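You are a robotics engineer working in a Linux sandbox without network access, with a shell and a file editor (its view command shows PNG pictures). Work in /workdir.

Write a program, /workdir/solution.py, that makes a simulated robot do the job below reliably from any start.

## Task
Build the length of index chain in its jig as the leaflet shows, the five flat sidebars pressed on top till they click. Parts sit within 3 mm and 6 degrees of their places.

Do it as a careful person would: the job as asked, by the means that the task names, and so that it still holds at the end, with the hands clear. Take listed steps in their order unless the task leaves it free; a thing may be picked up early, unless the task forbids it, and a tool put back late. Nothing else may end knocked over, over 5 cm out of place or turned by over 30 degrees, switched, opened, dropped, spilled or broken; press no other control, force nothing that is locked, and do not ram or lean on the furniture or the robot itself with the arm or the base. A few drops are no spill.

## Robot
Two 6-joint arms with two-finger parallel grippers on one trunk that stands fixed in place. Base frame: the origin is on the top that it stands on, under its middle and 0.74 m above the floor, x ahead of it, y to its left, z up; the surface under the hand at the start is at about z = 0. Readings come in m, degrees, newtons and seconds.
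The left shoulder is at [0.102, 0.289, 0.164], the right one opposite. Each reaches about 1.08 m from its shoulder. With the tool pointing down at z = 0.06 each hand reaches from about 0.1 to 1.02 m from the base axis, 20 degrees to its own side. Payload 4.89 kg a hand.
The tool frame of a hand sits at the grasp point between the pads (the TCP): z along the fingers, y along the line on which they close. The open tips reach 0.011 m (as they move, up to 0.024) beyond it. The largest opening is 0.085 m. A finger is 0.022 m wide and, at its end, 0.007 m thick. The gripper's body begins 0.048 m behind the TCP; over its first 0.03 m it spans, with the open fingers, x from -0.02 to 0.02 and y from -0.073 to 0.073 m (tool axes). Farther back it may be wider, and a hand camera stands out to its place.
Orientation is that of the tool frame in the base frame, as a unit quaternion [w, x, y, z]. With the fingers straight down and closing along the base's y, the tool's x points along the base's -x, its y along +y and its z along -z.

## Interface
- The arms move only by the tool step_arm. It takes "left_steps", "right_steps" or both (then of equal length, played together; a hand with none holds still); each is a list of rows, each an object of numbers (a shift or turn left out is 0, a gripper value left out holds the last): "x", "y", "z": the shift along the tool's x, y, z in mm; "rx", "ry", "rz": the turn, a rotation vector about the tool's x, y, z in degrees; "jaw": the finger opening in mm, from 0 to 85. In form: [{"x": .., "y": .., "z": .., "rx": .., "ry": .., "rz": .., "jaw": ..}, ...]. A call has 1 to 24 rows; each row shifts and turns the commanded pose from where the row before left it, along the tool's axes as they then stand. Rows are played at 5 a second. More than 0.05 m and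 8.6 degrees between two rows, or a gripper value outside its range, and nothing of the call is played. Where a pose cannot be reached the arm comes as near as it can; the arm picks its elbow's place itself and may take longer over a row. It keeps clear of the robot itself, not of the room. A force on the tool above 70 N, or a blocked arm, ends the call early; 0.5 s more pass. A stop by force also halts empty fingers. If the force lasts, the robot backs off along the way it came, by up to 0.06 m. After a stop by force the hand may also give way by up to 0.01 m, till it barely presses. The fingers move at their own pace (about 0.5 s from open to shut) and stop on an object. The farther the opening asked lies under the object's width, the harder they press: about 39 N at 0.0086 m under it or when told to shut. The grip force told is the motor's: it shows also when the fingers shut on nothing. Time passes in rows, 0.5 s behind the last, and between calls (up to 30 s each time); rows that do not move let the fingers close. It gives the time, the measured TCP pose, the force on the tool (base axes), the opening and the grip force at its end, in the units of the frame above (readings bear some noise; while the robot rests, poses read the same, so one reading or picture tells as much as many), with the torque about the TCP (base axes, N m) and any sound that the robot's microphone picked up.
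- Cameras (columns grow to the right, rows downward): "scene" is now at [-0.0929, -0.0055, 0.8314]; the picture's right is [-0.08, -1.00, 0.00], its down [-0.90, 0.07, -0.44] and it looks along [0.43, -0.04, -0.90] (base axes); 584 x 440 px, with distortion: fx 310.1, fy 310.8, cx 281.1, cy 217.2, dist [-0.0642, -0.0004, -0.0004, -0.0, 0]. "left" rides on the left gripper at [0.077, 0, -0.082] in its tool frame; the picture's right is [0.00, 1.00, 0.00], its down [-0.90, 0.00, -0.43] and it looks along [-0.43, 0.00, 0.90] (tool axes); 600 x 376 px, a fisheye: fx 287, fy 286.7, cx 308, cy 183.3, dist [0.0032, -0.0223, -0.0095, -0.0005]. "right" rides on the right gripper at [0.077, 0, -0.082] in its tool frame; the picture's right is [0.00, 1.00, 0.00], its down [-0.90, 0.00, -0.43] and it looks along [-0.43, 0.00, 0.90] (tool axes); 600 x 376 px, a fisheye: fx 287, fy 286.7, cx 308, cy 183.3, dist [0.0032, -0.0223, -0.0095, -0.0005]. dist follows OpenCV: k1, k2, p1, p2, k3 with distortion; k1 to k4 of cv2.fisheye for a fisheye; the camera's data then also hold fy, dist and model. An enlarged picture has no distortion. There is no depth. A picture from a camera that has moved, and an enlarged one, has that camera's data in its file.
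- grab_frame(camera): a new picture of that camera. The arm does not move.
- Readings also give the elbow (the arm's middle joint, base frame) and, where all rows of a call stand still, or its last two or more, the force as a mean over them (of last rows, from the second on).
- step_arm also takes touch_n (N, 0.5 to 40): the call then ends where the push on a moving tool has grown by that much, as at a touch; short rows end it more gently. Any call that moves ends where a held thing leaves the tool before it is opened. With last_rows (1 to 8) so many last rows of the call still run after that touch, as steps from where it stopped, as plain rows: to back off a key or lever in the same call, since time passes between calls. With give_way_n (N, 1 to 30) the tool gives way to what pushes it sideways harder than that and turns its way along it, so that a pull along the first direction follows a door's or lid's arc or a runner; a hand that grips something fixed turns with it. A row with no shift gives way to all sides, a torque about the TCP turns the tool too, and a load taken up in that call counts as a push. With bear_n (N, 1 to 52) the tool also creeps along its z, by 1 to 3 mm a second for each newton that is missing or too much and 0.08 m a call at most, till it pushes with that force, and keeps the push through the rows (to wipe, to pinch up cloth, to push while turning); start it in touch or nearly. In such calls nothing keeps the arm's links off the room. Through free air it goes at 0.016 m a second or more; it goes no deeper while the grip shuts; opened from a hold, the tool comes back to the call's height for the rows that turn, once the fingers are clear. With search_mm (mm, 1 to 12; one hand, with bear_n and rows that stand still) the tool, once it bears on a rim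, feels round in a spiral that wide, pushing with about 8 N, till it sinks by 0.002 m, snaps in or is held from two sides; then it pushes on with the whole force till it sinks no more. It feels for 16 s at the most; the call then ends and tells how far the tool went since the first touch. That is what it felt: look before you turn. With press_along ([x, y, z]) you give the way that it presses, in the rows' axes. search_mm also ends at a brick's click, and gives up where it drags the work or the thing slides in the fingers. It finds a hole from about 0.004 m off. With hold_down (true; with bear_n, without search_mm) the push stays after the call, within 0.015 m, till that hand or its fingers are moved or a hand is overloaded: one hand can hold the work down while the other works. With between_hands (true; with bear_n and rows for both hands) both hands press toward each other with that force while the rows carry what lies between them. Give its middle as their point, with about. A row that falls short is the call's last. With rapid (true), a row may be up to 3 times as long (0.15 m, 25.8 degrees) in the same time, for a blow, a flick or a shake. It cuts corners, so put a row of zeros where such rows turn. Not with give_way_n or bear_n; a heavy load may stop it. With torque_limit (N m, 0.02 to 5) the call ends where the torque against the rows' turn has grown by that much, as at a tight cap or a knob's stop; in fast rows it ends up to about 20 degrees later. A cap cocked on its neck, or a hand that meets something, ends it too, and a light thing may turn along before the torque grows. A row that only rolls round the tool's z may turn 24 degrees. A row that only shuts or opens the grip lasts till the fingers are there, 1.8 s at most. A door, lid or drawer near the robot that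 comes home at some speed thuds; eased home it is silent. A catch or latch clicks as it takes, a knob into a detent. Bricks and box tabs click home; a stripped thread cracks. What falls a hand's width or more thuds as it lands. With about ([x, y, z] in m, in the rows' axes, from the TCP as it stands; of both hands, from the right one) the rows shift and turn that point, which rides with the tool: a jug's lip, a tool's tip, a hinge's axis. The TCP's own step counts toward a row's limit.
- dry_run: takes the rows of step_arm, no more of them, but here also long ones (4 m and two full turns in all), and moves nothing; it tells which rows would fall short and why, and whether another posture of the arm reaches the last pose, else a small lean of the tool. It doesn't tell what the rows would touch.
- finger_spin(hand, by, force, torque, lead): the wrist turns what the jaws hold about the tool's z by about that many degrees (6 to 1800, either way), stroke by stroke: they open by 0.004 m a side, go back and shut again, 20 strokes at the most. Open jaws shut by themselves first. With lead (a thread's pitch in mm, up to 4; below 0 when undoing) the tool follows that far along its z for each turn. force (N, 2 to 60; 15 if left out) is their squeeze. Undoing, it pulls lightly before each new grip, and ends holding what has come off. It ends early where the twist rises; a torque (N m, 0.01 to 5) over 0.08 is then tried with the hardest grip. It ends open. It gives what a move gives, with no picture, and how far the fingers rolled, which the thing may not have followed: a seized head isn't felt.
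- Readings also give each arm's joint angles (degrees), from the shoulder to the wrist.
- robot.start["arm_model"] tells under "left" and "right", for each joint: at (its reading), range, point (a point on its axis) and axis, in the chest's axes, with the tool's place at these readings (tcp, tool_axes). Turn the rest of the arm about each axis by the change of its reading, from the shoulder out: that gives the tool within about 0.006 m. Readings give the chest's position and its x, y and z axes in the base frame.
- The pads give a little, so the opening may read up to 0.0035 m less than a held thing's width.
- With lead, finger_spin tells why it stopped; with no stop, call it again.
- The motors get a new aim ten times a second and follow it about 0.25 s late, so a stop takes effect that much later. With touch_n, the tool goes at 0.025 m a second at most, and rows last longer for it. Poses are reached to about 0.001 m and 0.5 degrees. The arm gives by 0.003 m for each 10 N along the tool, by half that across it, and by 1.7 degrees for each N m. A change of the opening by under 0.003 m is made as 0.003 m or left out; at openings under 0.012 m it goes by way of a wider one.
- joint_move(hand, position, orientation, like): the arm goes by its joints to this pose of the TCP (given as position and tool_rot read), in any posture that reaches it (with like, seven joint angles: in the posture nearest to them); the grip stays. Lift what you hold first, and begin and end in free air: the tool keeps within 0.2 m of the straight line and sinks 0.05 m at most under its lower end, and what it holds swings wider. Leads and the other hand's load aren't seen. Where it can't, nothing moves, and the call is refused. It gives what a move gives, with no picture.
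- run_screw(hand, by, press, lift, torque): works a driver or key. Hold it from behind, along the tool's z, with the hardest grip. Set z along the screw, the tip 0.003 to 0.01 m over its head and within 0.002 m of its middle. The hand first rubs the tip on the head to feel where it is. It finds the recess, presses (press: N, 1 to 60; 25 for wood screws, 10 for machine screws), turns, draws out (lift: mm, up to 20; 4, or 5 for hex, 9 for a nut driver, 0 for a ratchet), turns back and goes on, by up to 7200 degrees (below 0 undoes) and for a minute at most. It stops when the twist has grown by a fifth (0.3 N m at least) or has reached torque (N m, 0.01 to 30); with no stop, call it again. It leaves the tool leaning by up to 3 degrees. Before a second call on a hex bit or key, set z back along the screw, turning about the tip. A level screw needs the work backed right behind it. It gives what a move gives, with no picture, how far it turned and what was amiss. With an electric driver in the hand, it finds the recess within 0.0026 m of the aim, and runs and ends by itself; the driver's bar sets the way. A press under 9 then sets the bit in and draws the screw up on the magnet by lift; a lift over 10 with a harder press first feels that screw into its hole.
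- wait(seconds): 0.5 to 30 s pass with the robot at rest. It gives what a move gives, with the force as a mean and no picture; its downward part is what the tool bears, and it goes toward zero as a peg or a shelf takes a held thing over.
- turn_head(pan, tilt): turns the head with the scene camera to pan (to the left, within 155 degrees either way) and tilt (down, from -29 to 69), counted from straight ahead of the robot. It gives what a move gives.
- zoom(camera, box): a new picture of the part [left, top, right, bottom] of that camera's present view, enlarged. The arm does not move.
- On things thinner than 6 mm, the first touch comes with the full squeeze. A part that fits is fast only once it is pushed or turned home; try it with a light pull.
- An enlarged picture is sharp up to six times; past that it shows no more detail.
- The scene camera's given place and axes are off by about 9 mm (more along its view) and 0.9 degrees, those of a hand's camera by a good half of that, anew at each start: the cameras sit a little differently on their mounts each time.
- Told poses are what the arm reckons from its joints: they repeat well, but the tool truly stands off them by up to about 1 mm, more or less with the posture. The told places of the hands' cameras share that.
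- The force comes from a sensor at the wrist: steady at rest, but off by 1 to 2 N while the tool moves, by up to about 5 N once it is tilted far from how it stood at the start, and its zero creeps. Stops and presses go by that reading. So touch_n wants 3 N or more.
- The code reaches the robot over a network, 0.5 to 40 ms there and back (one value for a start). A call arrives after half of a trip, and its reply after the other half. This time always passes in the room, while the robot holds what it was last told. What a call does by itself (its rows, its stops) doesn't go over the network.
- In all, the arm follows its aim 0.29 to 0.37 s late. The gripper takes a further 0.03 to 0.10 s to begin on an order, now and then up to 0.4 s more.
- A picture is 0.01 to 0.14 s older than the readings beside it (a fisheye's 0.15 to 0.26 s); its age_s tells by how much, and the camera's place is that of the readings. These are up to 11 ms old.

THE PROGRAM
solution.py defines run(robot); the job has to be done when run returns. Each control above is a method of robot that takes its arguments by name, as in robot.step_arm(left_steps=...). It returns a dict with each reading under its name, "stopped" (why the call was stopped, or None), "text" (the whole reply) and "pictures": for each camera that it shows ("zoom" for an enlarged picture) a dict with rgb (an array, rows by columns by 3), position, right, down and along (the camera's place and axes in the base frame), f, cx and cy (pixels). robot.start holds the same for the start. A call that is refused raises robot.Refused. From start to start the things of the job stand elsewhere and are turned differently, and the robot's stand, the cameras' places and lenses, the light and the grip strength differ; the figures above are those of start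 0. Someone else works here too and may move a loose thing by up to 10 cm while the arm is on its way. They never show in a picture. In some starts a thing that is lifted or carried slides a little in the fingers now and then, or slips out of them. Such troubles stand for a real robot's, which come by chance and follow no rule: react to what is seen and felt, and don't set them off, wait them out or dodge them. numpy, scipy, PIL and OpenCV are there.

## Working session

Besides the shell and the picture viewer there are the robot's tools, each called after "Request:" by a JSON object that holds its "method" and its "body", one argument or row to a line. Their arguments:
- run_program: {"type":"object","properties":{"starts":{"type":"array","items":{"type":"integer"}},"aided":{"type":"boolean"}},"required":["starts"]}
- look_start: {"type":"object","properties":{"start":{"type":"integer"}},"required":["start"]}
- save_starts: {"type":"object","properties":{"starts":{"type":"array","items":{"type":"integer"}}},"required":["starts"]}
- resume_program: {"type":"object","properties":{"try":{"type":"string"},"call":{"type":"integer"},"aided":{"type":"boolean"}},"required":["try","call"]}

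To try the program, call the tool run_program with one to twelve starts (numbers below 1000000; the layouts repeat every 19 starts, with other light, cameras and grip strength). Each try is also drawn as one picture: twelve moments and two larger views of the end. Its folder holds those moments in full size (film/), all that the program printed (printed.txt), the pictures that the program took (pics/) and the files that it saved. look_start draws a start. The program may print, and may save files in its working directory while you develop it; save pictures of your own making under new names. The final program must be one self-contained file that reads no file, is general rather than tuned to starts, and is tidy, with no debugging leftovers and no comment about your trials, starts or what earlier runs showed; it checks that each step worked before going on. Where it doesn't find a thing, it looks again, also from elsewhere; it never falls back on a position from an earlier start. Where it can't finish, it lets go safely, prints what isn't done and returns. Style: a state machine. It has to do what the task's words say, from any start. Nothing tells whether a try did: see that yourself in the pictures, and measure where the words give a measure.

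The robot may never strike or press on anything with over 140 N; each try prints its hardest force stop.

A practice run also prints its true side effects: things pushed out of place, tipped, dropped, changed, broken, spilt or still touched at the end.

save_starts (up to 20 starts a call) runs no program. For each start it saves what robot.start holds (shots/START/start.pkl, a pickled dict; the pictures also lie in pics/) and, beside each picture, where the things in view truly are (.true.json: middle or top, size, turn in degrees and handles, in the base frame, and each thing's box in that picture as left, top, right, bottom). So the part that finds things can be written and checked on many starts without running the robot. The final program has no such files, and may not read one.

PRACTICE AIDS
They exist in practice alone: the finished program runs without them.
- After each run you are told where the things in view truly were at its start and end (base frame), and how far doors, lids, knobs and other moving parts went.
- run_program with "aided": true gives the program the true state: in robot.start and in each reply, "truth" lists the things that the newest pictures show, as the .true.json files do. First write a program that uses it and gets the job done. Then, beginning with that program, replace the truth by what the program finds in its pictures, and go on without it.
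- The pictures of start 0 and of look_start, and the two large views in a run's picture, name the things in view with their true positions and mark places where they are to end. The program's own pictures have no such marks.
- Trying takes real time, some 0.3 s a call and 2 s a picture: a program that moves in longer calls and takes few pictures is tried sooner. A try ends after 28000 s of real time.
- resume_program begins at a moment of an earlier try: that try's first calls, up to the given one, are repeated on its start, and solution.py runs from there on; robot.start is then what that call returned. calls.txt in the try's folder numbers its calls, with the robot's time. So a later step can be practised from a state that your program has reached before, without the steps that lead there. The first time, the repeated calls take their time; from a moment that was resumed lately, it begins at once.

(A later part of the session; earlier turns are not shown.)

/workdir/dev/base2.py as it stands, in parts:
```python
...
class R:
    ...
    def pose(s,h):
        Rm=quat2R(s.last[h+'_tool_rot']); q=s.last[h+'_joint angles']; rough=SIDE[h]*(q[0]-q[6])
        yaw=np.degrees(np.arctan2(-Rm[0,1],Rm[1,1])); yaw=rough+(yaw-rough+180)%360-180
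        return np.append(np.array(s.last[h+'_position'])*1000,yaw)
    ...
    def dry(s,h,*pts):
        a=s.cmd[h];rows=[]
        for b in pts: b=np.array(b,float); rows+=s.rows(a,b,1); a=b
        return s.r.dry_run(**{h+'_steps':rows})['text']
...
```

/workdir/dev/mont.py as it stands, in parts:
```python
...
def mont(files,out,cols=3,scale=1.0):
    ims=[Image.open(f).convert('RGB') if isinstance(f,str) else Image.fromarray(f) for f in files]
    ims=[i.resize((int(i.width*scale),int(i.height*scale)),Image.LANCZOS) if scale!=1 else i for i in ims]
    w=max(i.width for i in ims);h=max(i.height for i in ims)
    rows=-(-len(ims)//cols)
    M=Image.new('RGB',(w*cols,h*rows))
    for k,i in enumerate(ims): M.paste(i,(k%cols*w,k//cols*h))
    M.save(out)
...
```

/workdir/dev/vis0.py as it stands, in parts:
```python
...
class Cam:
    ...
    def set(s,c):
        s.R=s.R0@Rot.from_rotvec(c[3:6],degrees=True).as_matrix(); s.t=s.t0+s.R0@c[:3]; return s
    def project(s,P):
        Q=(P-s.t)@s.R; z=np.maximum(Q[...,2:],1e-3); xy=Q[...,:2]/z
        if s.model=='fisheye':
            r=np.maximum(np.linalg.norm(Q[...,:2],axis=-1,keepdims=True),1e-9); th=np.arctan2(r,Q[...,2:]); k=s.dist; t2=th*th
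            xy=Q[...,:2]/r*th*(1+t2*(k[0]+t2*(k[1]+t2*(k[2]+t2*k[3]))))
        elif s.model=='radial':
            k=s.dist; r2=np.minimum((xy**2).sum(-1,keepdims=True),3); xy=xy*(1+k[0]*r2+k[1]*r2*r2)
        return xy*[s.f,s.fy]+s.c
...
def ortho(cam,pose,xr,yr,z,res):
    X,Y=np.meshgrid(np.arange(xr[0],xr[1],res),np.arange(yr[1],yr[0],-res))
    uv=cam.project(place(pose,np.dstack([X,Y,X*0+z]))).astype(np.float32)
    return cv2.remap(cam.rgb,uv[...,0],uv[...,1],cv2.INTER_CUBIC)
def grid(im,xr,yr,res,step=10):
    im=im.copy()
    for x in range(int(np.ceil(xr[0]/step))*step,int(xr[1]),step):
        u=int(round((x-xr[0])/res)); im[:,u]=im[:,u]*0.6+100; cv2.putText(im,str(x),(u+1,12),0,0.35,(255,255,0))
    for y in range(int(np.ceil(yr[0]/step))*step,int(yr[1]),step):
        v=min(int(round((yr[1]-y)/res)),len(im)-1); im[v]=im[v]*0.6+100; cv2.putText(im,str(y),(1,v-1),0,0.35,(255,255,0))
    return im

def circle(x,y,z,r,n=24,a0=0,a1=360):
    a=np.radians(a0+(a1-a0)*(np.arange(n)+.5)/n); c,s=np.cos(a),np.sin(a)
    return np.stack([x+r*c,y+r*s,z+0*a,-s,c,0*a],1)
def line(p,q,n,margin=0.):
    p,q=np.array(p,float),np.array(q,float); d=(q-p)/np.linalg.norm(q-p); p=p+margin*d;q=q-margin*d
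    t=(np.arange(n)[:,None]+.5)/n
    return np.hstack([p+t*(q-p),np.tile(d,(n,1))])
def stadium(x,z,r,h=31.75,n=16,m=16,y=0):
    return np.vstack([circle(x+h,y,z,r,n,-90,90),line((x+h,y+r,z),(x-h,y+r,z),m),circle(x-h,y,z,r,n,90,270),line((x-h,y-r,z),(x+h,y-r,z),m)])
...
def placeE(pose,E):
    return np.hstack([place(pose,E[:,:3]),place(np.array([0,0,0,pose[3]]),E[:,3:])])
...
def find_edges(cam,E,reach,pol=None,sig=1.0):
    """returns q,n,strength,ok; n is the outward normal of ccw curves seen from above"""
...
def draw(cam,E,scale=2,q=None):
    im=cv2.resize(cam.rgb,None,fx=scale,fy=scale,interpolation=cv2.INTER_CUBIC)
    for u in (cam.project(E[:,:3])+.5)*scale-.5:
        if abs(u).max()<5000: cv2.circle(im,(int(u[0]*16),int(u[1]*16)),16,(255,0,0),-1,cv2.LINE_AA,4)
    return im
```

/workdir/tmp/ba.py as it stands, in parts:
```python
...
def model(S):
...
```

View /workdir/tmp/a.png

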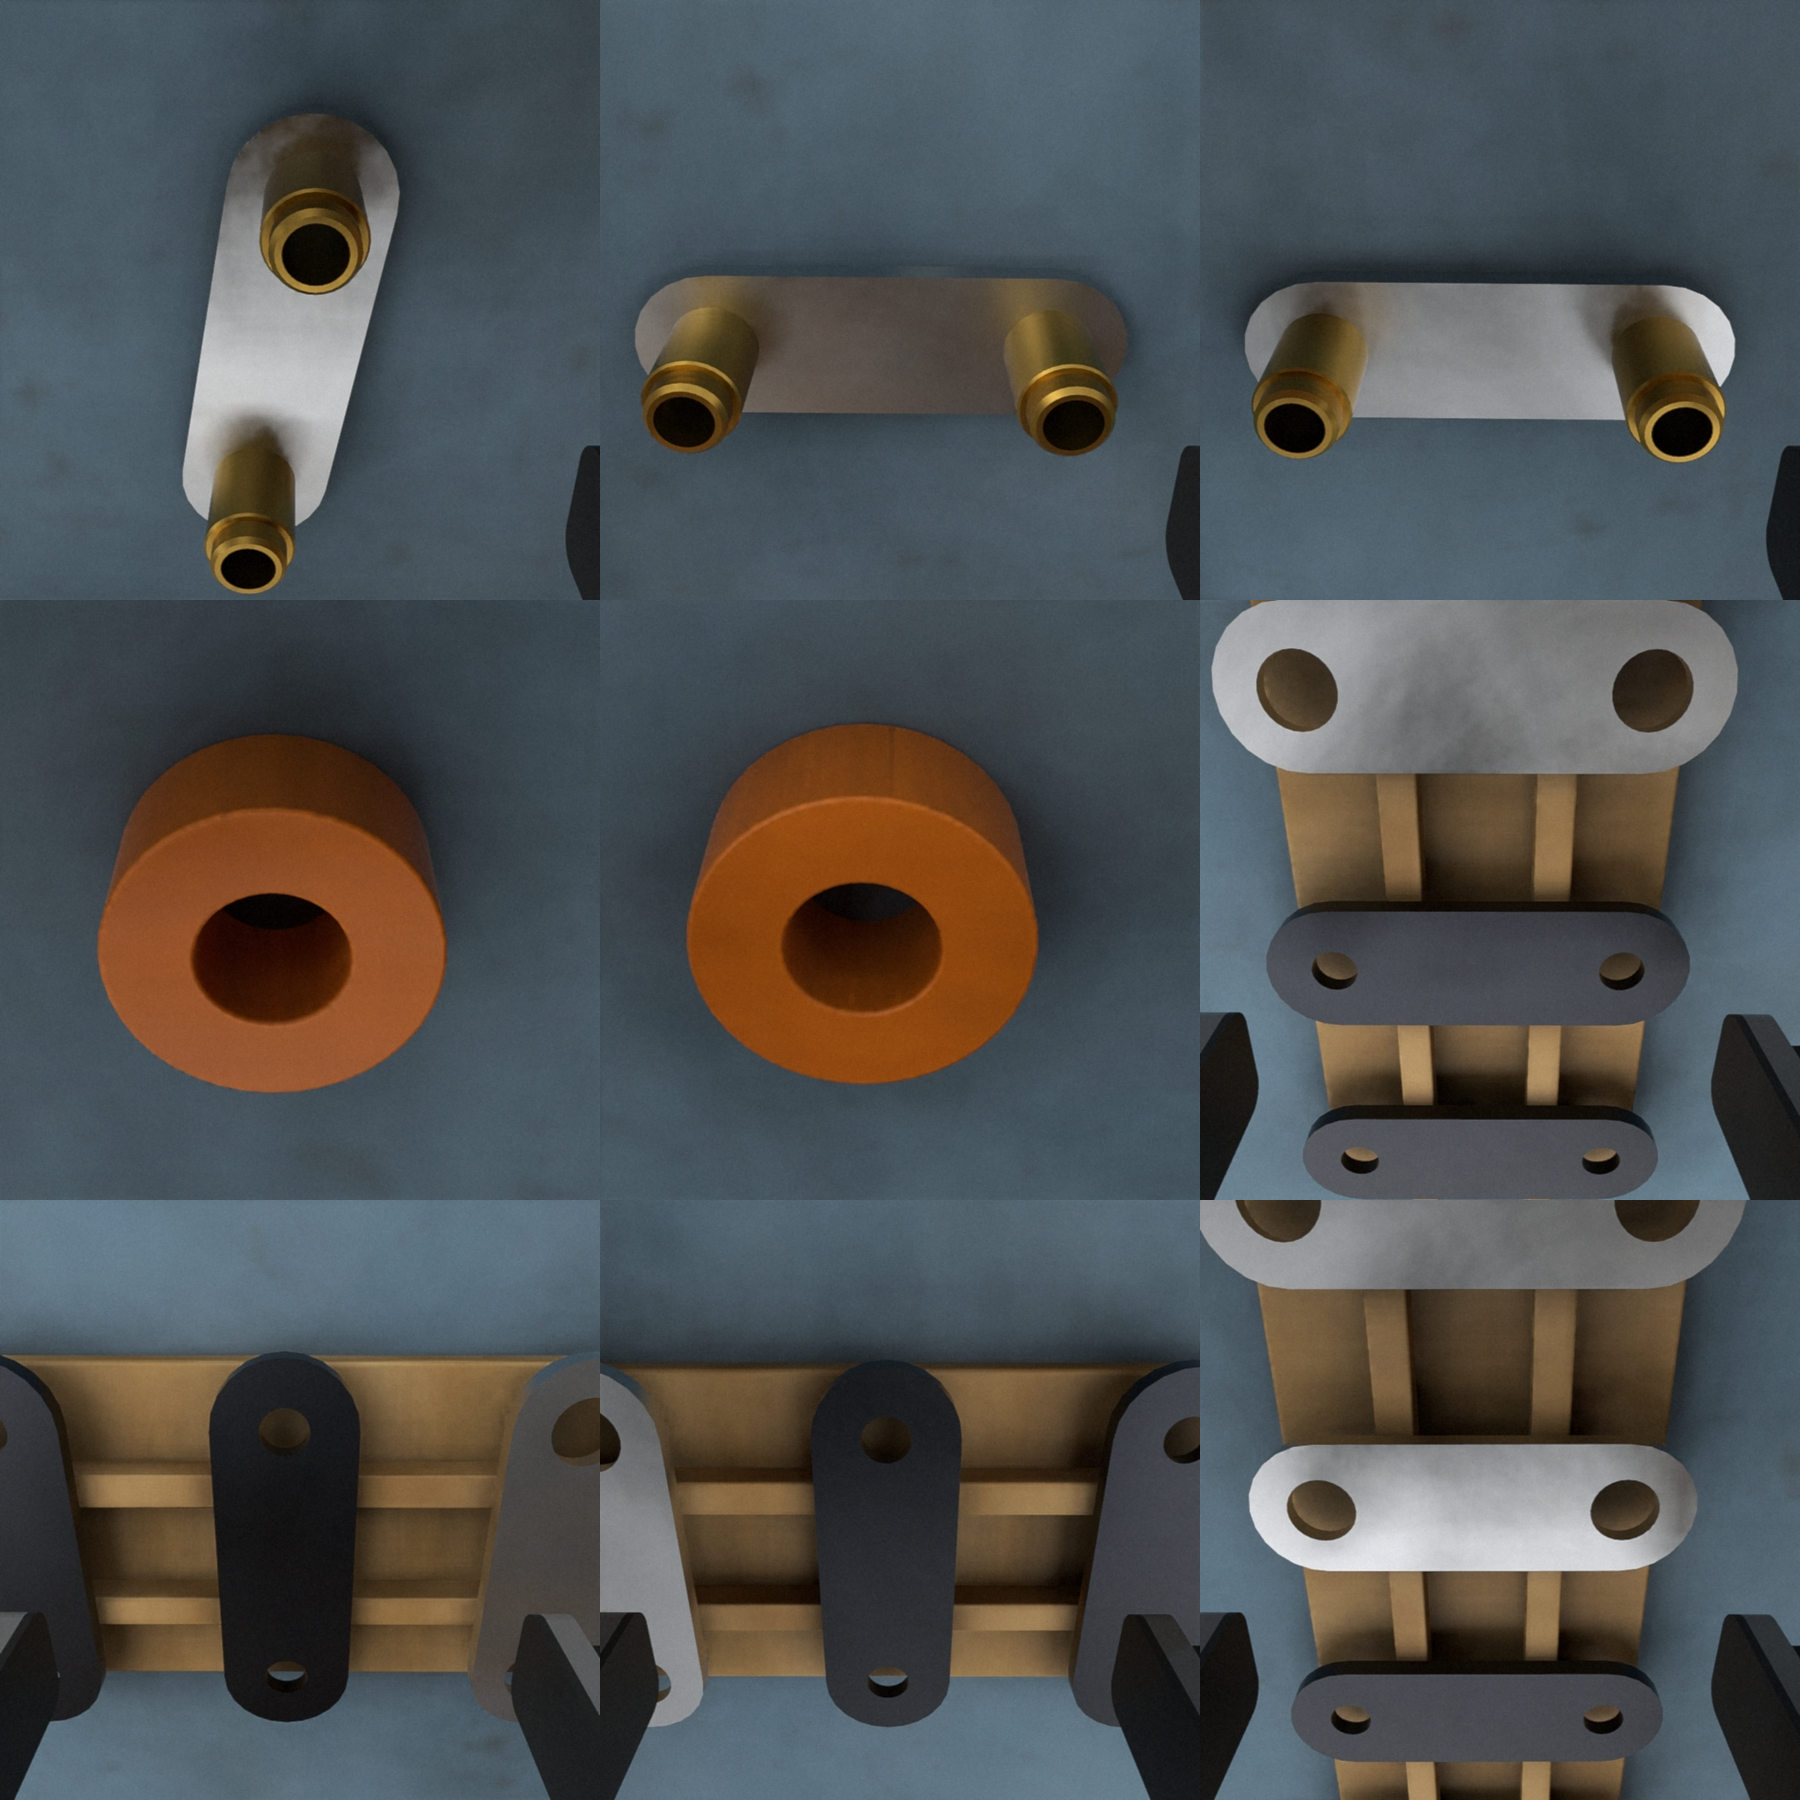

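View /workdir/tmp/b.png

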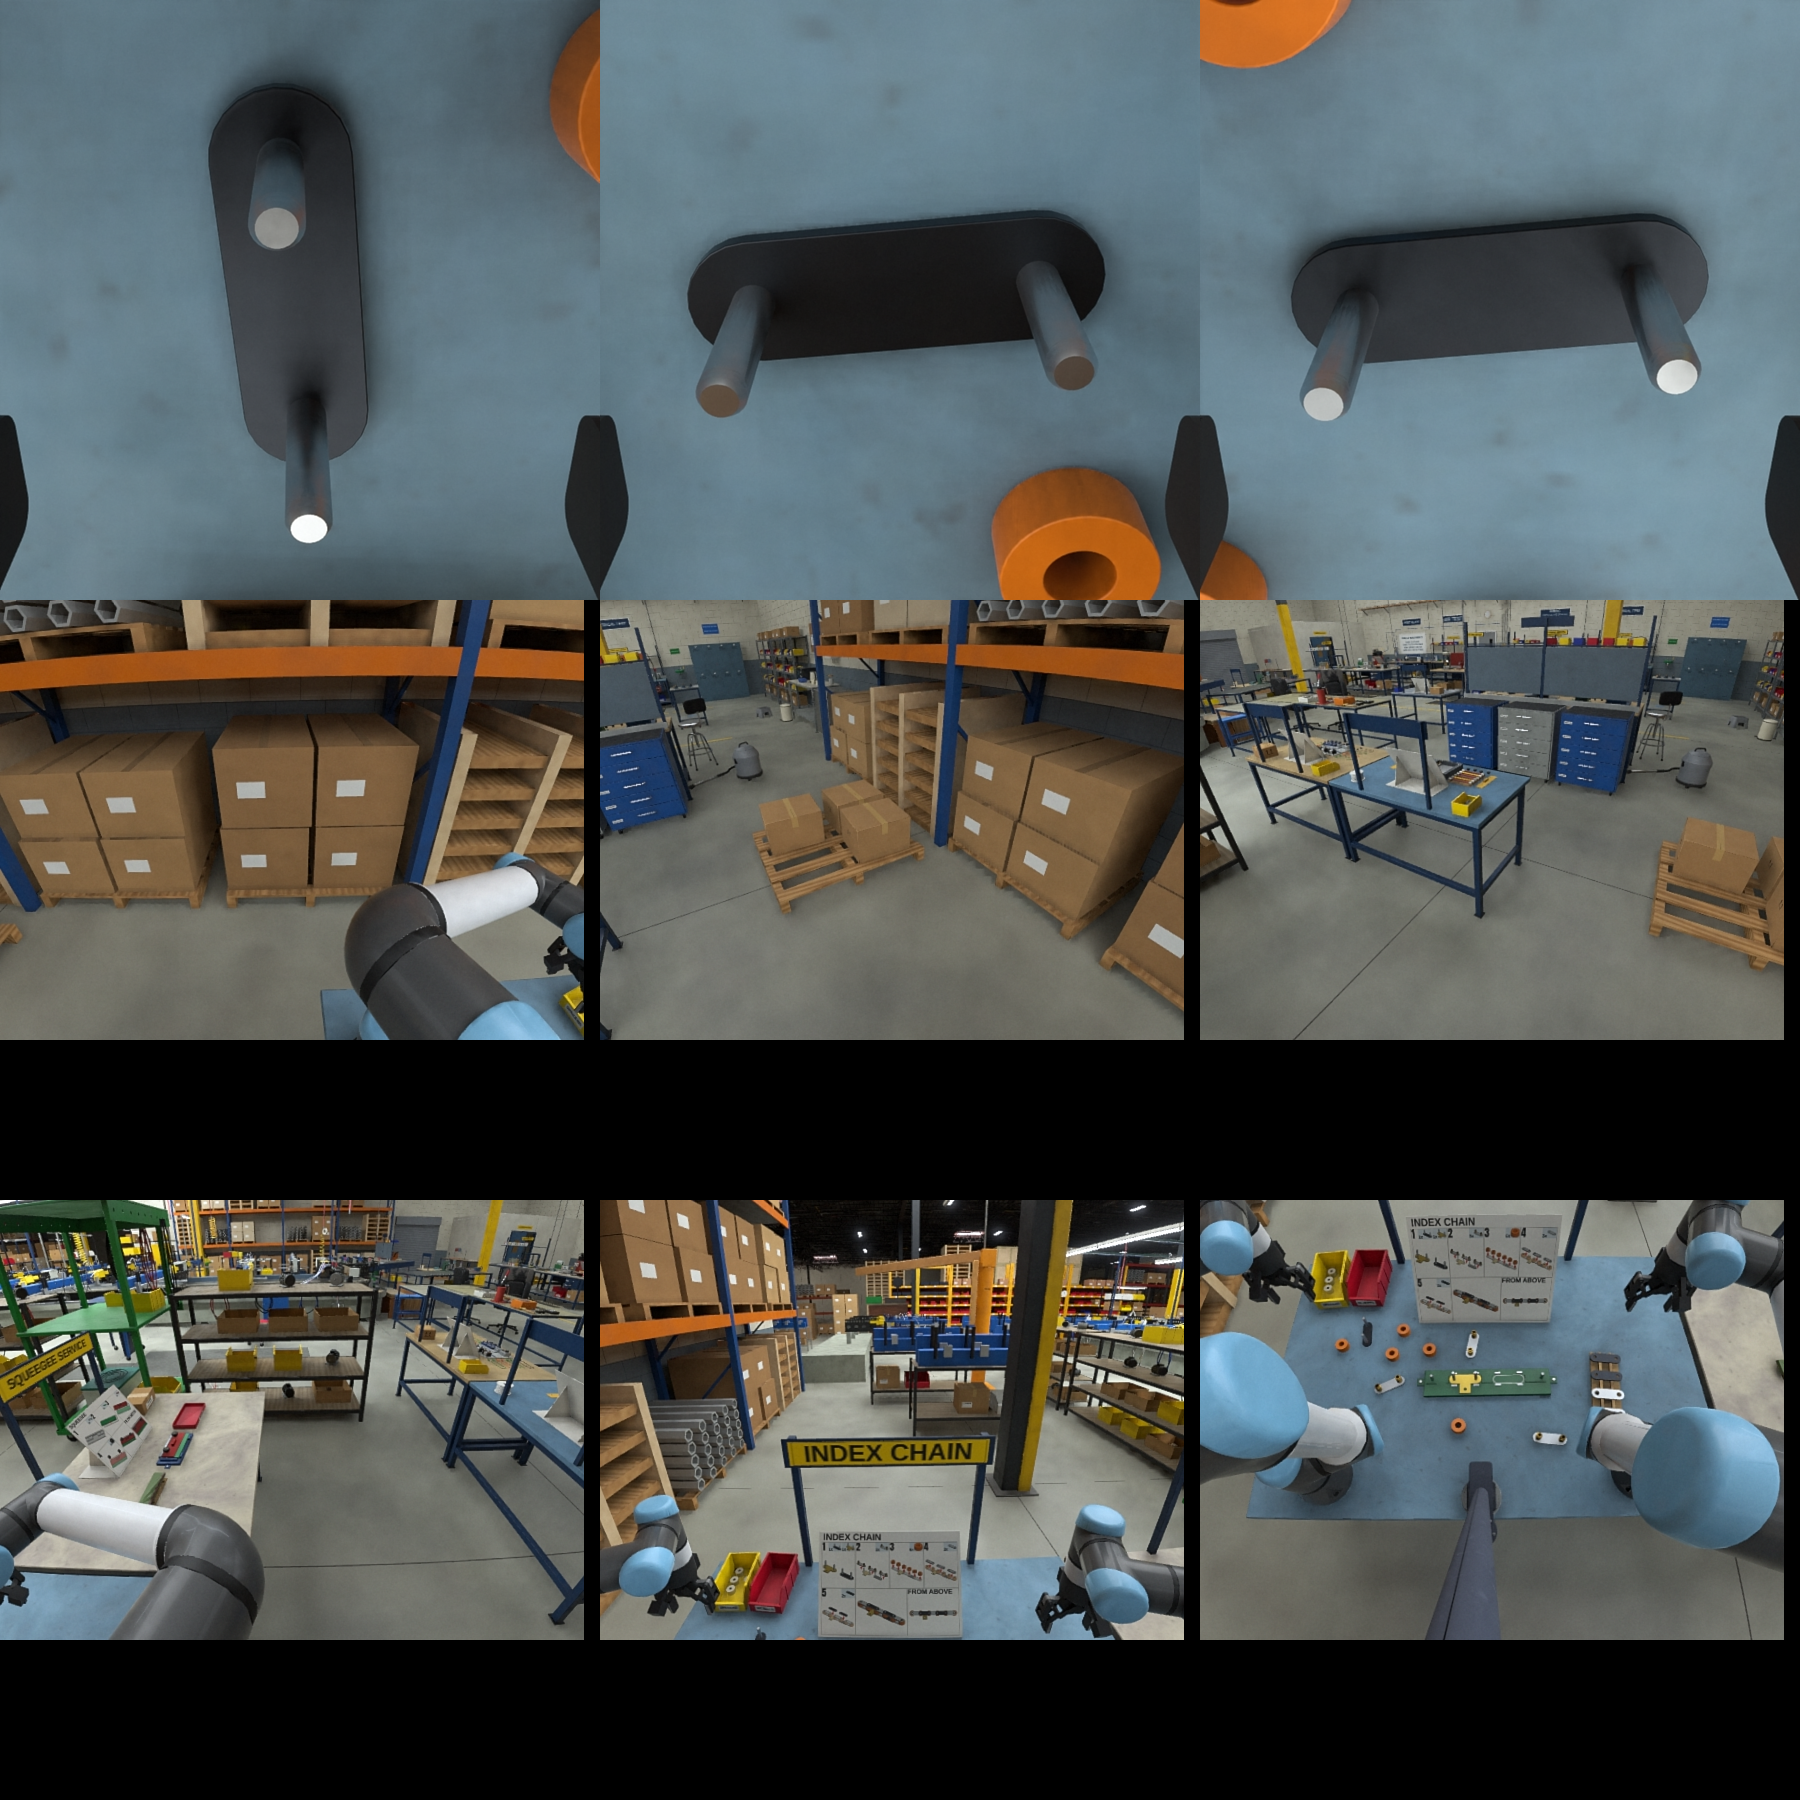

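```bash
cd /workdir; cat > tmp/parts.py <<'E'
import sys; sys.path.insert(0,'dev')
from vis0 import *; from mont import mont
log=pickle.load(open('runs/006_start0/log.pkl','rb'))
# gauge: shift camera along tool z so that jig z = 0.5
tz=np.array([0,-.4307,.9025])
m={'right':np.array([1.609,9.652,-22.906,-0.492,-0.034,-0.129]),'left':np.array([-0.484,5.339,-12.277,0.392,0.006,0.018])}
m['right'][:3]+=tz*(27.178-.5); m['left'][:3]+=tz*(7.682-.5); print(m)
def fit(name,views,pose,S0,model,fix=()):
    names=[k for k in S0 if k not in fix]; cams=[Cam(log[i][1],m[log[i][0].split()[1]]) for i in views]
    x=np.concatenate([[S0[k] for k in names],pose[[0,1,3]],np.zeros(2*len(cams))]); ns=len(names)
    def get(x,i):
        S={**S0,**dict(zip(names,x[:ns]))}; return placeE(np.array([x[ns]+x[ns+3+2*i],x[ns+1]+x[ns+4+2*i],0,x[ns+2]]),model(S))
    for it,reach in enumerate([10,8,6,4,3,3]):
        obs=[find_edges(c,get(x,i),reach) for i,c in enumerate(cams)]
        def res(x):
            out=[]
            for i,c in enumerate(cams):
                q,n,b,ok=obs[i]; out.append(((c.project(get(x,i)[ok,:3])-q[ok])*n[ok]).sum(1)*np.minimum(b[ok]/6,1))
            return np.concatenate(out+[(x[:ns]-[S0[k] for k in names])*(10 if it<2 else .3),x[ns+3:]*10])
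        r=least_squares(res,x,loss='cauchy',f_scale=1.5 if it<3 else .5); x=r.x
    print(name,{k:round(float(v),2) for k,v in zip(names,x)},x[ns:],np.median(abs(r.fun)))
    return [draw(c,get(x,i),1) for i,c in enumerate(cams)]
ims=[]
ims+=fit('bush',[0,1,2],np.array([466,23,0,-10.]),dict(r=15,z=4.8,h=31.75,bi=5,bo=6.2,bz=28.6,sr=7.9,sz=23.8),lambda S:np.vstack([stadium(0,S['z'],S['r'])]+[circle(c*S['h'],0,S['bz'],S[k],36) for c in(-1,1) for k in('bi','bo')]+[circle(c*S['h'],0,S['sz'],S['sr'],36) for c in(-1,1)]))
ims+=fit('roller',[3,4],np.array([446,154,0,0.]),dict(r=19.8,z=18,ri=9),lambda S:np.vstack([circle(0,0,S['z'],S['r'],60),circle(0,0,S['z'],S['ri'],40)]))
pl=lambda S:np.vstack([stadium(0,S['z'],S['r'])]+[circle(c*S['h'],0,S['z'],S['hr'],36) for c in(-1,1)])
ims+=fit('outer',[5,6,7],np.array([344,-372,0,-96.]),dict(r=15,z=18.8,h=31.75,hr=5),pl)[:2]
ims+=fit('inner',[8,9,10],np.array([284,-366,0,-96.]),dict(r=15,z=18.8,h=31.75,hr=7.2),pl)[1:]
ims+=fit('pin',[11,12,13],np.array([518,361,0,5.]),dict(r=15,z=4.8,h=31.75,pr=3.6,pz=43.4),lambda S:np.vstack([stadium(0,S['z'],S['r'])]+[circle(c*S['h'],0,S['pz'],S['pr'],36) for c in(-1,1)]))
mont(ims,'tmp/a.png',4,0.75)
c=Cam(log[9][1],m['right']); p=np.array([284,-366,0,-96.])
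mont([grid(ortho(c,p,(-60,60),(-70,70),z,.2),(-60,60),(-70,70),.2) for z in(14,6)],'tmp/b.png',2)
E
python3 tmp/parts.py
cat > tmp/dry.py <<'E'
import pickle,re,numpy as np,cv2
im=np.full((900,1500,3),255,np.uint8)
P=lambda x,y:(int(750-y*1.5),int(600-x*1.5))
rs=[]
for k,(h,a,b,t) in enumerate(pickle.load(open('runs/006_start0/dry.pkl','rb'))):
    m=re.search(r'row 2: (.*?); short by ([\d.]+) m',t)
    if not m or 'row 1' in t:
        if 'row 1' in t: print(h,a,t[:150])
        continue
    d=(b-a)[:3];d/=np.linalg.norm(d);p=b[:3]-d*float(m[2])*1000
    s=1 if h=='right' else -1
    col={25:(0,0,255),60:(0,160,0),110:(255,0,0)}[int(a[2])]
    if k%4<2:
        y=p[1]*s;yaw=np.radians(a[3]*s)
        cv2.circle(im,P(p[0],y),4,col,-1);cv2.line(im,P(p[0],y),P(p[0]-20*np.cos(yaw),y-20*np.sin(yaw)),col)
    else:
        az=np.degrees(np.arctan2(p[1]*s+420,p[0]-60))
        rs.append((int(a[2]),round((a[3]*s-az+180)%360-180),round(np.hypot(p[0]-60,p[1]*s+420)),m[1][-12:]))
for z in(25,60,110): print(z,[r[1:3] for r in sorted(rs) if r[0]==z],set(r[3] for r in rs))
for x in range(-100,400,50): cv2.line(im,P(x,-400),P(x,400),(200,200,200));cv2.putText(im,str(x),P(x,400),0,.5,(0,0,0))
for y in range(-400,401,50): cv2.line(im,P(-100,y),P(350,y),(200,200,200));cv2.putText(im,str(y),P(-110,y),0,.5,(0,0,0))
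cv2.imwrite('tmp/c.png',im)
E
python3 tmp/dry.py
```

```text
{'right': array([ 1.609, -1.838,  1.171, -0.492, -0.034, -0.129]), 'left': array([-0.484,  2.246, -5.795,  0.392,  0.006,  0.018])}
bush {'r': 15.09, 'z': 4.96, 'h': 31.82, 'bi': 4.99, 'bo': 6.12, 'bz': 28.84, 'sr': 8.27, 'sz': 24.37} [466.558  22.515 -10.409   0.012   0.004  -0.003   0.204  -0.268  -0.017] 0.18972185012016787
roller {'r': 19.85, 'z': 18.79, 'ri': 9.05} [447.012 154.152  -2.848  -0.004  -0.004   0.004   0.004] 0.23313662226260767
outer {'r': 15.01, 'z': 19.12, 'h': 31.8, 'hr': 5.02} [ 344.205 -372.116  -95.943    0.13     0.101   -0.002    0.001   -0.158   -0.026] 0.1562994801822295
inner {'r': 15.08, 'z': 18.94, 'h': 31.83, 'hr': 7.2} [ 284.549 -365.899  -95.975    0.079    0.012   -0.016    0.317   -0.292   -0.109] 0.09703134434327038
pin {'r': 14.71, 'z': 5.68, 'h': 31.72, 'pr': 3.56, 'pz': 43.94} [519.2   360.583   5.138   0.016   0.005  -0.043  -0.17    0.011   0.008] 0.22002748009933898
right [ 387.4322658  -543.64510225  110.          154.94940873] right hand would fall short: row 1, 2 (row 1: joint 6 at its end (1 is at the shoulder); short by 0.026 m and 19.0 degrees; no clear posture reaches t
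left [ 371.6167311   579.35812781  110.         -162.88349159] left hand would fall short: row 1, 2 (row 1: joint 6 at its end (1 is at the shoulder); short by 0.041 m and 32.0 degrees; no clear posture reaches th
right [ 337.26692899 -633.59552918   60.          127.09693303] right hand would fall short: row 1, 2 (row 1: joint 6 at its end (1 is at the shoulder); short by 0.022 m and 9.0 degrees; no clear posture reaches th
right [ 384.94929194 -550.03060281   25.          134.36699963] right hand would fall short: row 1, 2 (row 1: joint 6 at its end (1 is at the shoulder); short by 0.005 m and 3.0 degrees; no clear posture reaches th
left [ 376.57504074  569.26568119   25.         -139.68887074] left hand would fall short: row 1, 2 (row 1: joint 6 at its end (1 is at the shoulder); short by 0.02 m and 10.0 degrees; no clear posture reaches the
left [ 409.2097695   396.49389685   25.         -167.92603943] left hand would fall short: row 1, 2 (row 1: joint 6 at its end (1 is at the shoulder); short by 0.015 m and 11.0 degrees; no clear posture reaches th
right [ 300.         -115.16931636   25.          222.65989353] right hand would fall short: row 1, 2 (row 1: joint 6 at its end (1 is at the shoulder); short by 0.029 m and 19.0 degrees; no clear posture reaches t
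left [ 408.59681855  451.30907367  110.         -167.59362674] left hand would fall short: row 1, 2 (row 1: joint 6 at its end (1 is at the shoulder); short by 0.017 m and 19.0 degrees; no clear posture reaches th
right [ 377.0380269  -568.27976768  110.          138.00255227] right hand would fall short: row 1, 2 (row 1: joint 6 at its end (1 is at the shoulder); short by 0.014 m and 8.0 degrees; no clear posture reaches th
right [ 344.63605771 -623.67207627   25.          137.55934596] right hand would fall short: row 1, 2 (row 1: joint 6 at its end (1 is at the shoulder); short by 0.038 m and 17.0 degrees; no clear posture reaches t
right [ 398.84287666 -507.66701167   25.          152.91436995] right hand would fall short: row 1, 2 (row 1: joint 6 at its end (1 is at the shoulder); short by 0.021 m and 12.0 degrees; no clear posture reaches t
left [ 300.          -32.84804668   60.         -226.3012609 ] left hand would fall short: row 1, 2 (row 1: joint 6 at its end (1 is at the shoulder); short by 0.01 m and 5.0 degrees; no clear posture reaches the 
right [ 348.33780345 -618.39685255   25.          147.26193594] right hand would fall short: row 1, 2 (row 1: joint 6 at its end (1 is at the shoulder); short by 0.051 m and 23.0 degrees; no clear posture reaches t
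left [ 354.09784925  609.75366944  110.         -169.06530443] left hand would fall short: row 1, 2 (row 1: joint 6 at its end (1 is at the shoulder); short by 0.058 m and 42.0 degrees; no clear posture reaches th
left [ 321.3720097   652.77601368   60.         -167.41393999] left hand would fall short: row 1, 2 (row 1: joint 6 at its end (1 is at the shoulder); short by 0.084 m and 46.0 degrees; no clear posture reaches th
25 [(-141, 253), (-139, 250), (-126, 250), (-103, 252), (-99, 253), (-97, 253), (-87, 250), (-86, 253), (-78, 250), (-73, 253), (-68, 253), (-57, 253), (-51, 252), (-49, 253), (-47, 252), (-46, 253), (-40, 250), (-40, 252), (-38, 253), (-24, 250), (-20, 250), (-18, 250), (-10, 252), (-9, 252), (4, 250), (7, 253), (11, 253), (11, 253), (19, 252), (19, 253), (21, 252), (28, 253), (29, 250), (32, 253), (32, 253), (36, 253), (46, 252), (53, 253), (54, 252), (55, 252), (63, 253), (63, 253), (70, 253), (74, 250), (74, 253), (80, 252), (81, 250), (99, 252), (100, 253), (101, 252), (101, 254), (106, 252), (108, 252), (111, 253), (121, 253), (127, 252), (138, 253), (141, 254), (143, 252), (148, 288)] {'he shoulder)', "robot's body"}
60 [(-146, 216), (-144, 219), (-117, 219), (-109, 219), (-102, 218), (-84, 218), (-82, 216), (-82, 219), (-70, 218), (-69, 219), (-68, 218), (-64, 221), (-62, 221), (-55, 228), (-38, 228), (-35, 231), (-28, 231), (-26, 229), (-25, 229), (-25, 231), (-25, 231), (-22, 228), (-19, 228), (-14, 223), (-13, 223), (-13, 223), (-12, 220), (-11, 219), (-5, 218), (-1, 216), (4, 218), (5, 219), (11, 216), (12, 216), (14, 218), (15, 219), (16, 216), (19, 216), (21, 218), (34, 215), (36, 216), (47, 219), (52, 219), (63, 216), (69, 218), (70, 216), (72, 216), (74, 215), (77, 218), (80, 216), (81, 219), (83, 218), (85, 219), (86, 218), (89, 216),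 (93, 218), (94, 218), (101, 218), (101, 219), (102, 218), (107, 216), (107, 219), (132, 219), (145, 256), (145, 256)] {'he shoulder)', "robot's body"}
110 [(-147, 210), (-144, 213), (-131, 211), (-123, 212), (-114, 214), (-109, 211), (-100, 204), (-95, 200), (-94, 198), (-91, 195), (-88, 194), (-87, 192), (-87, 204), (-86, 193), (-78, 202), (-74, 204), (-69, 207), (-69, 207), (-63, 212), (-63, 214), (-62, 215), (-56, 216), (-50, 218), (-39, 216), (-38, 218), (-35, 216), (-35, 216), (-33, 218), (-31, 216), (-31, 218), (-29, 218), (-19, 215), (-17, 212), (-14, 210), (-9, 204), (-8, 200), (7, 197), (14, 204), (18, 206), (21, 208), (29, 208), (31, 212), (37, 212), (49, 214), (50, 214), (66, 214), (75, 210), (86, 200), (86, 204), (92, 203), (95, 190), (100, 191), (113, 200), (116, 193), (116, 194), (129, 195), (130, 194), (131, 195), (133, 197), (136, 209), (141, 235), (146, 272)] {'he shoulder)', "robot's body"}
```

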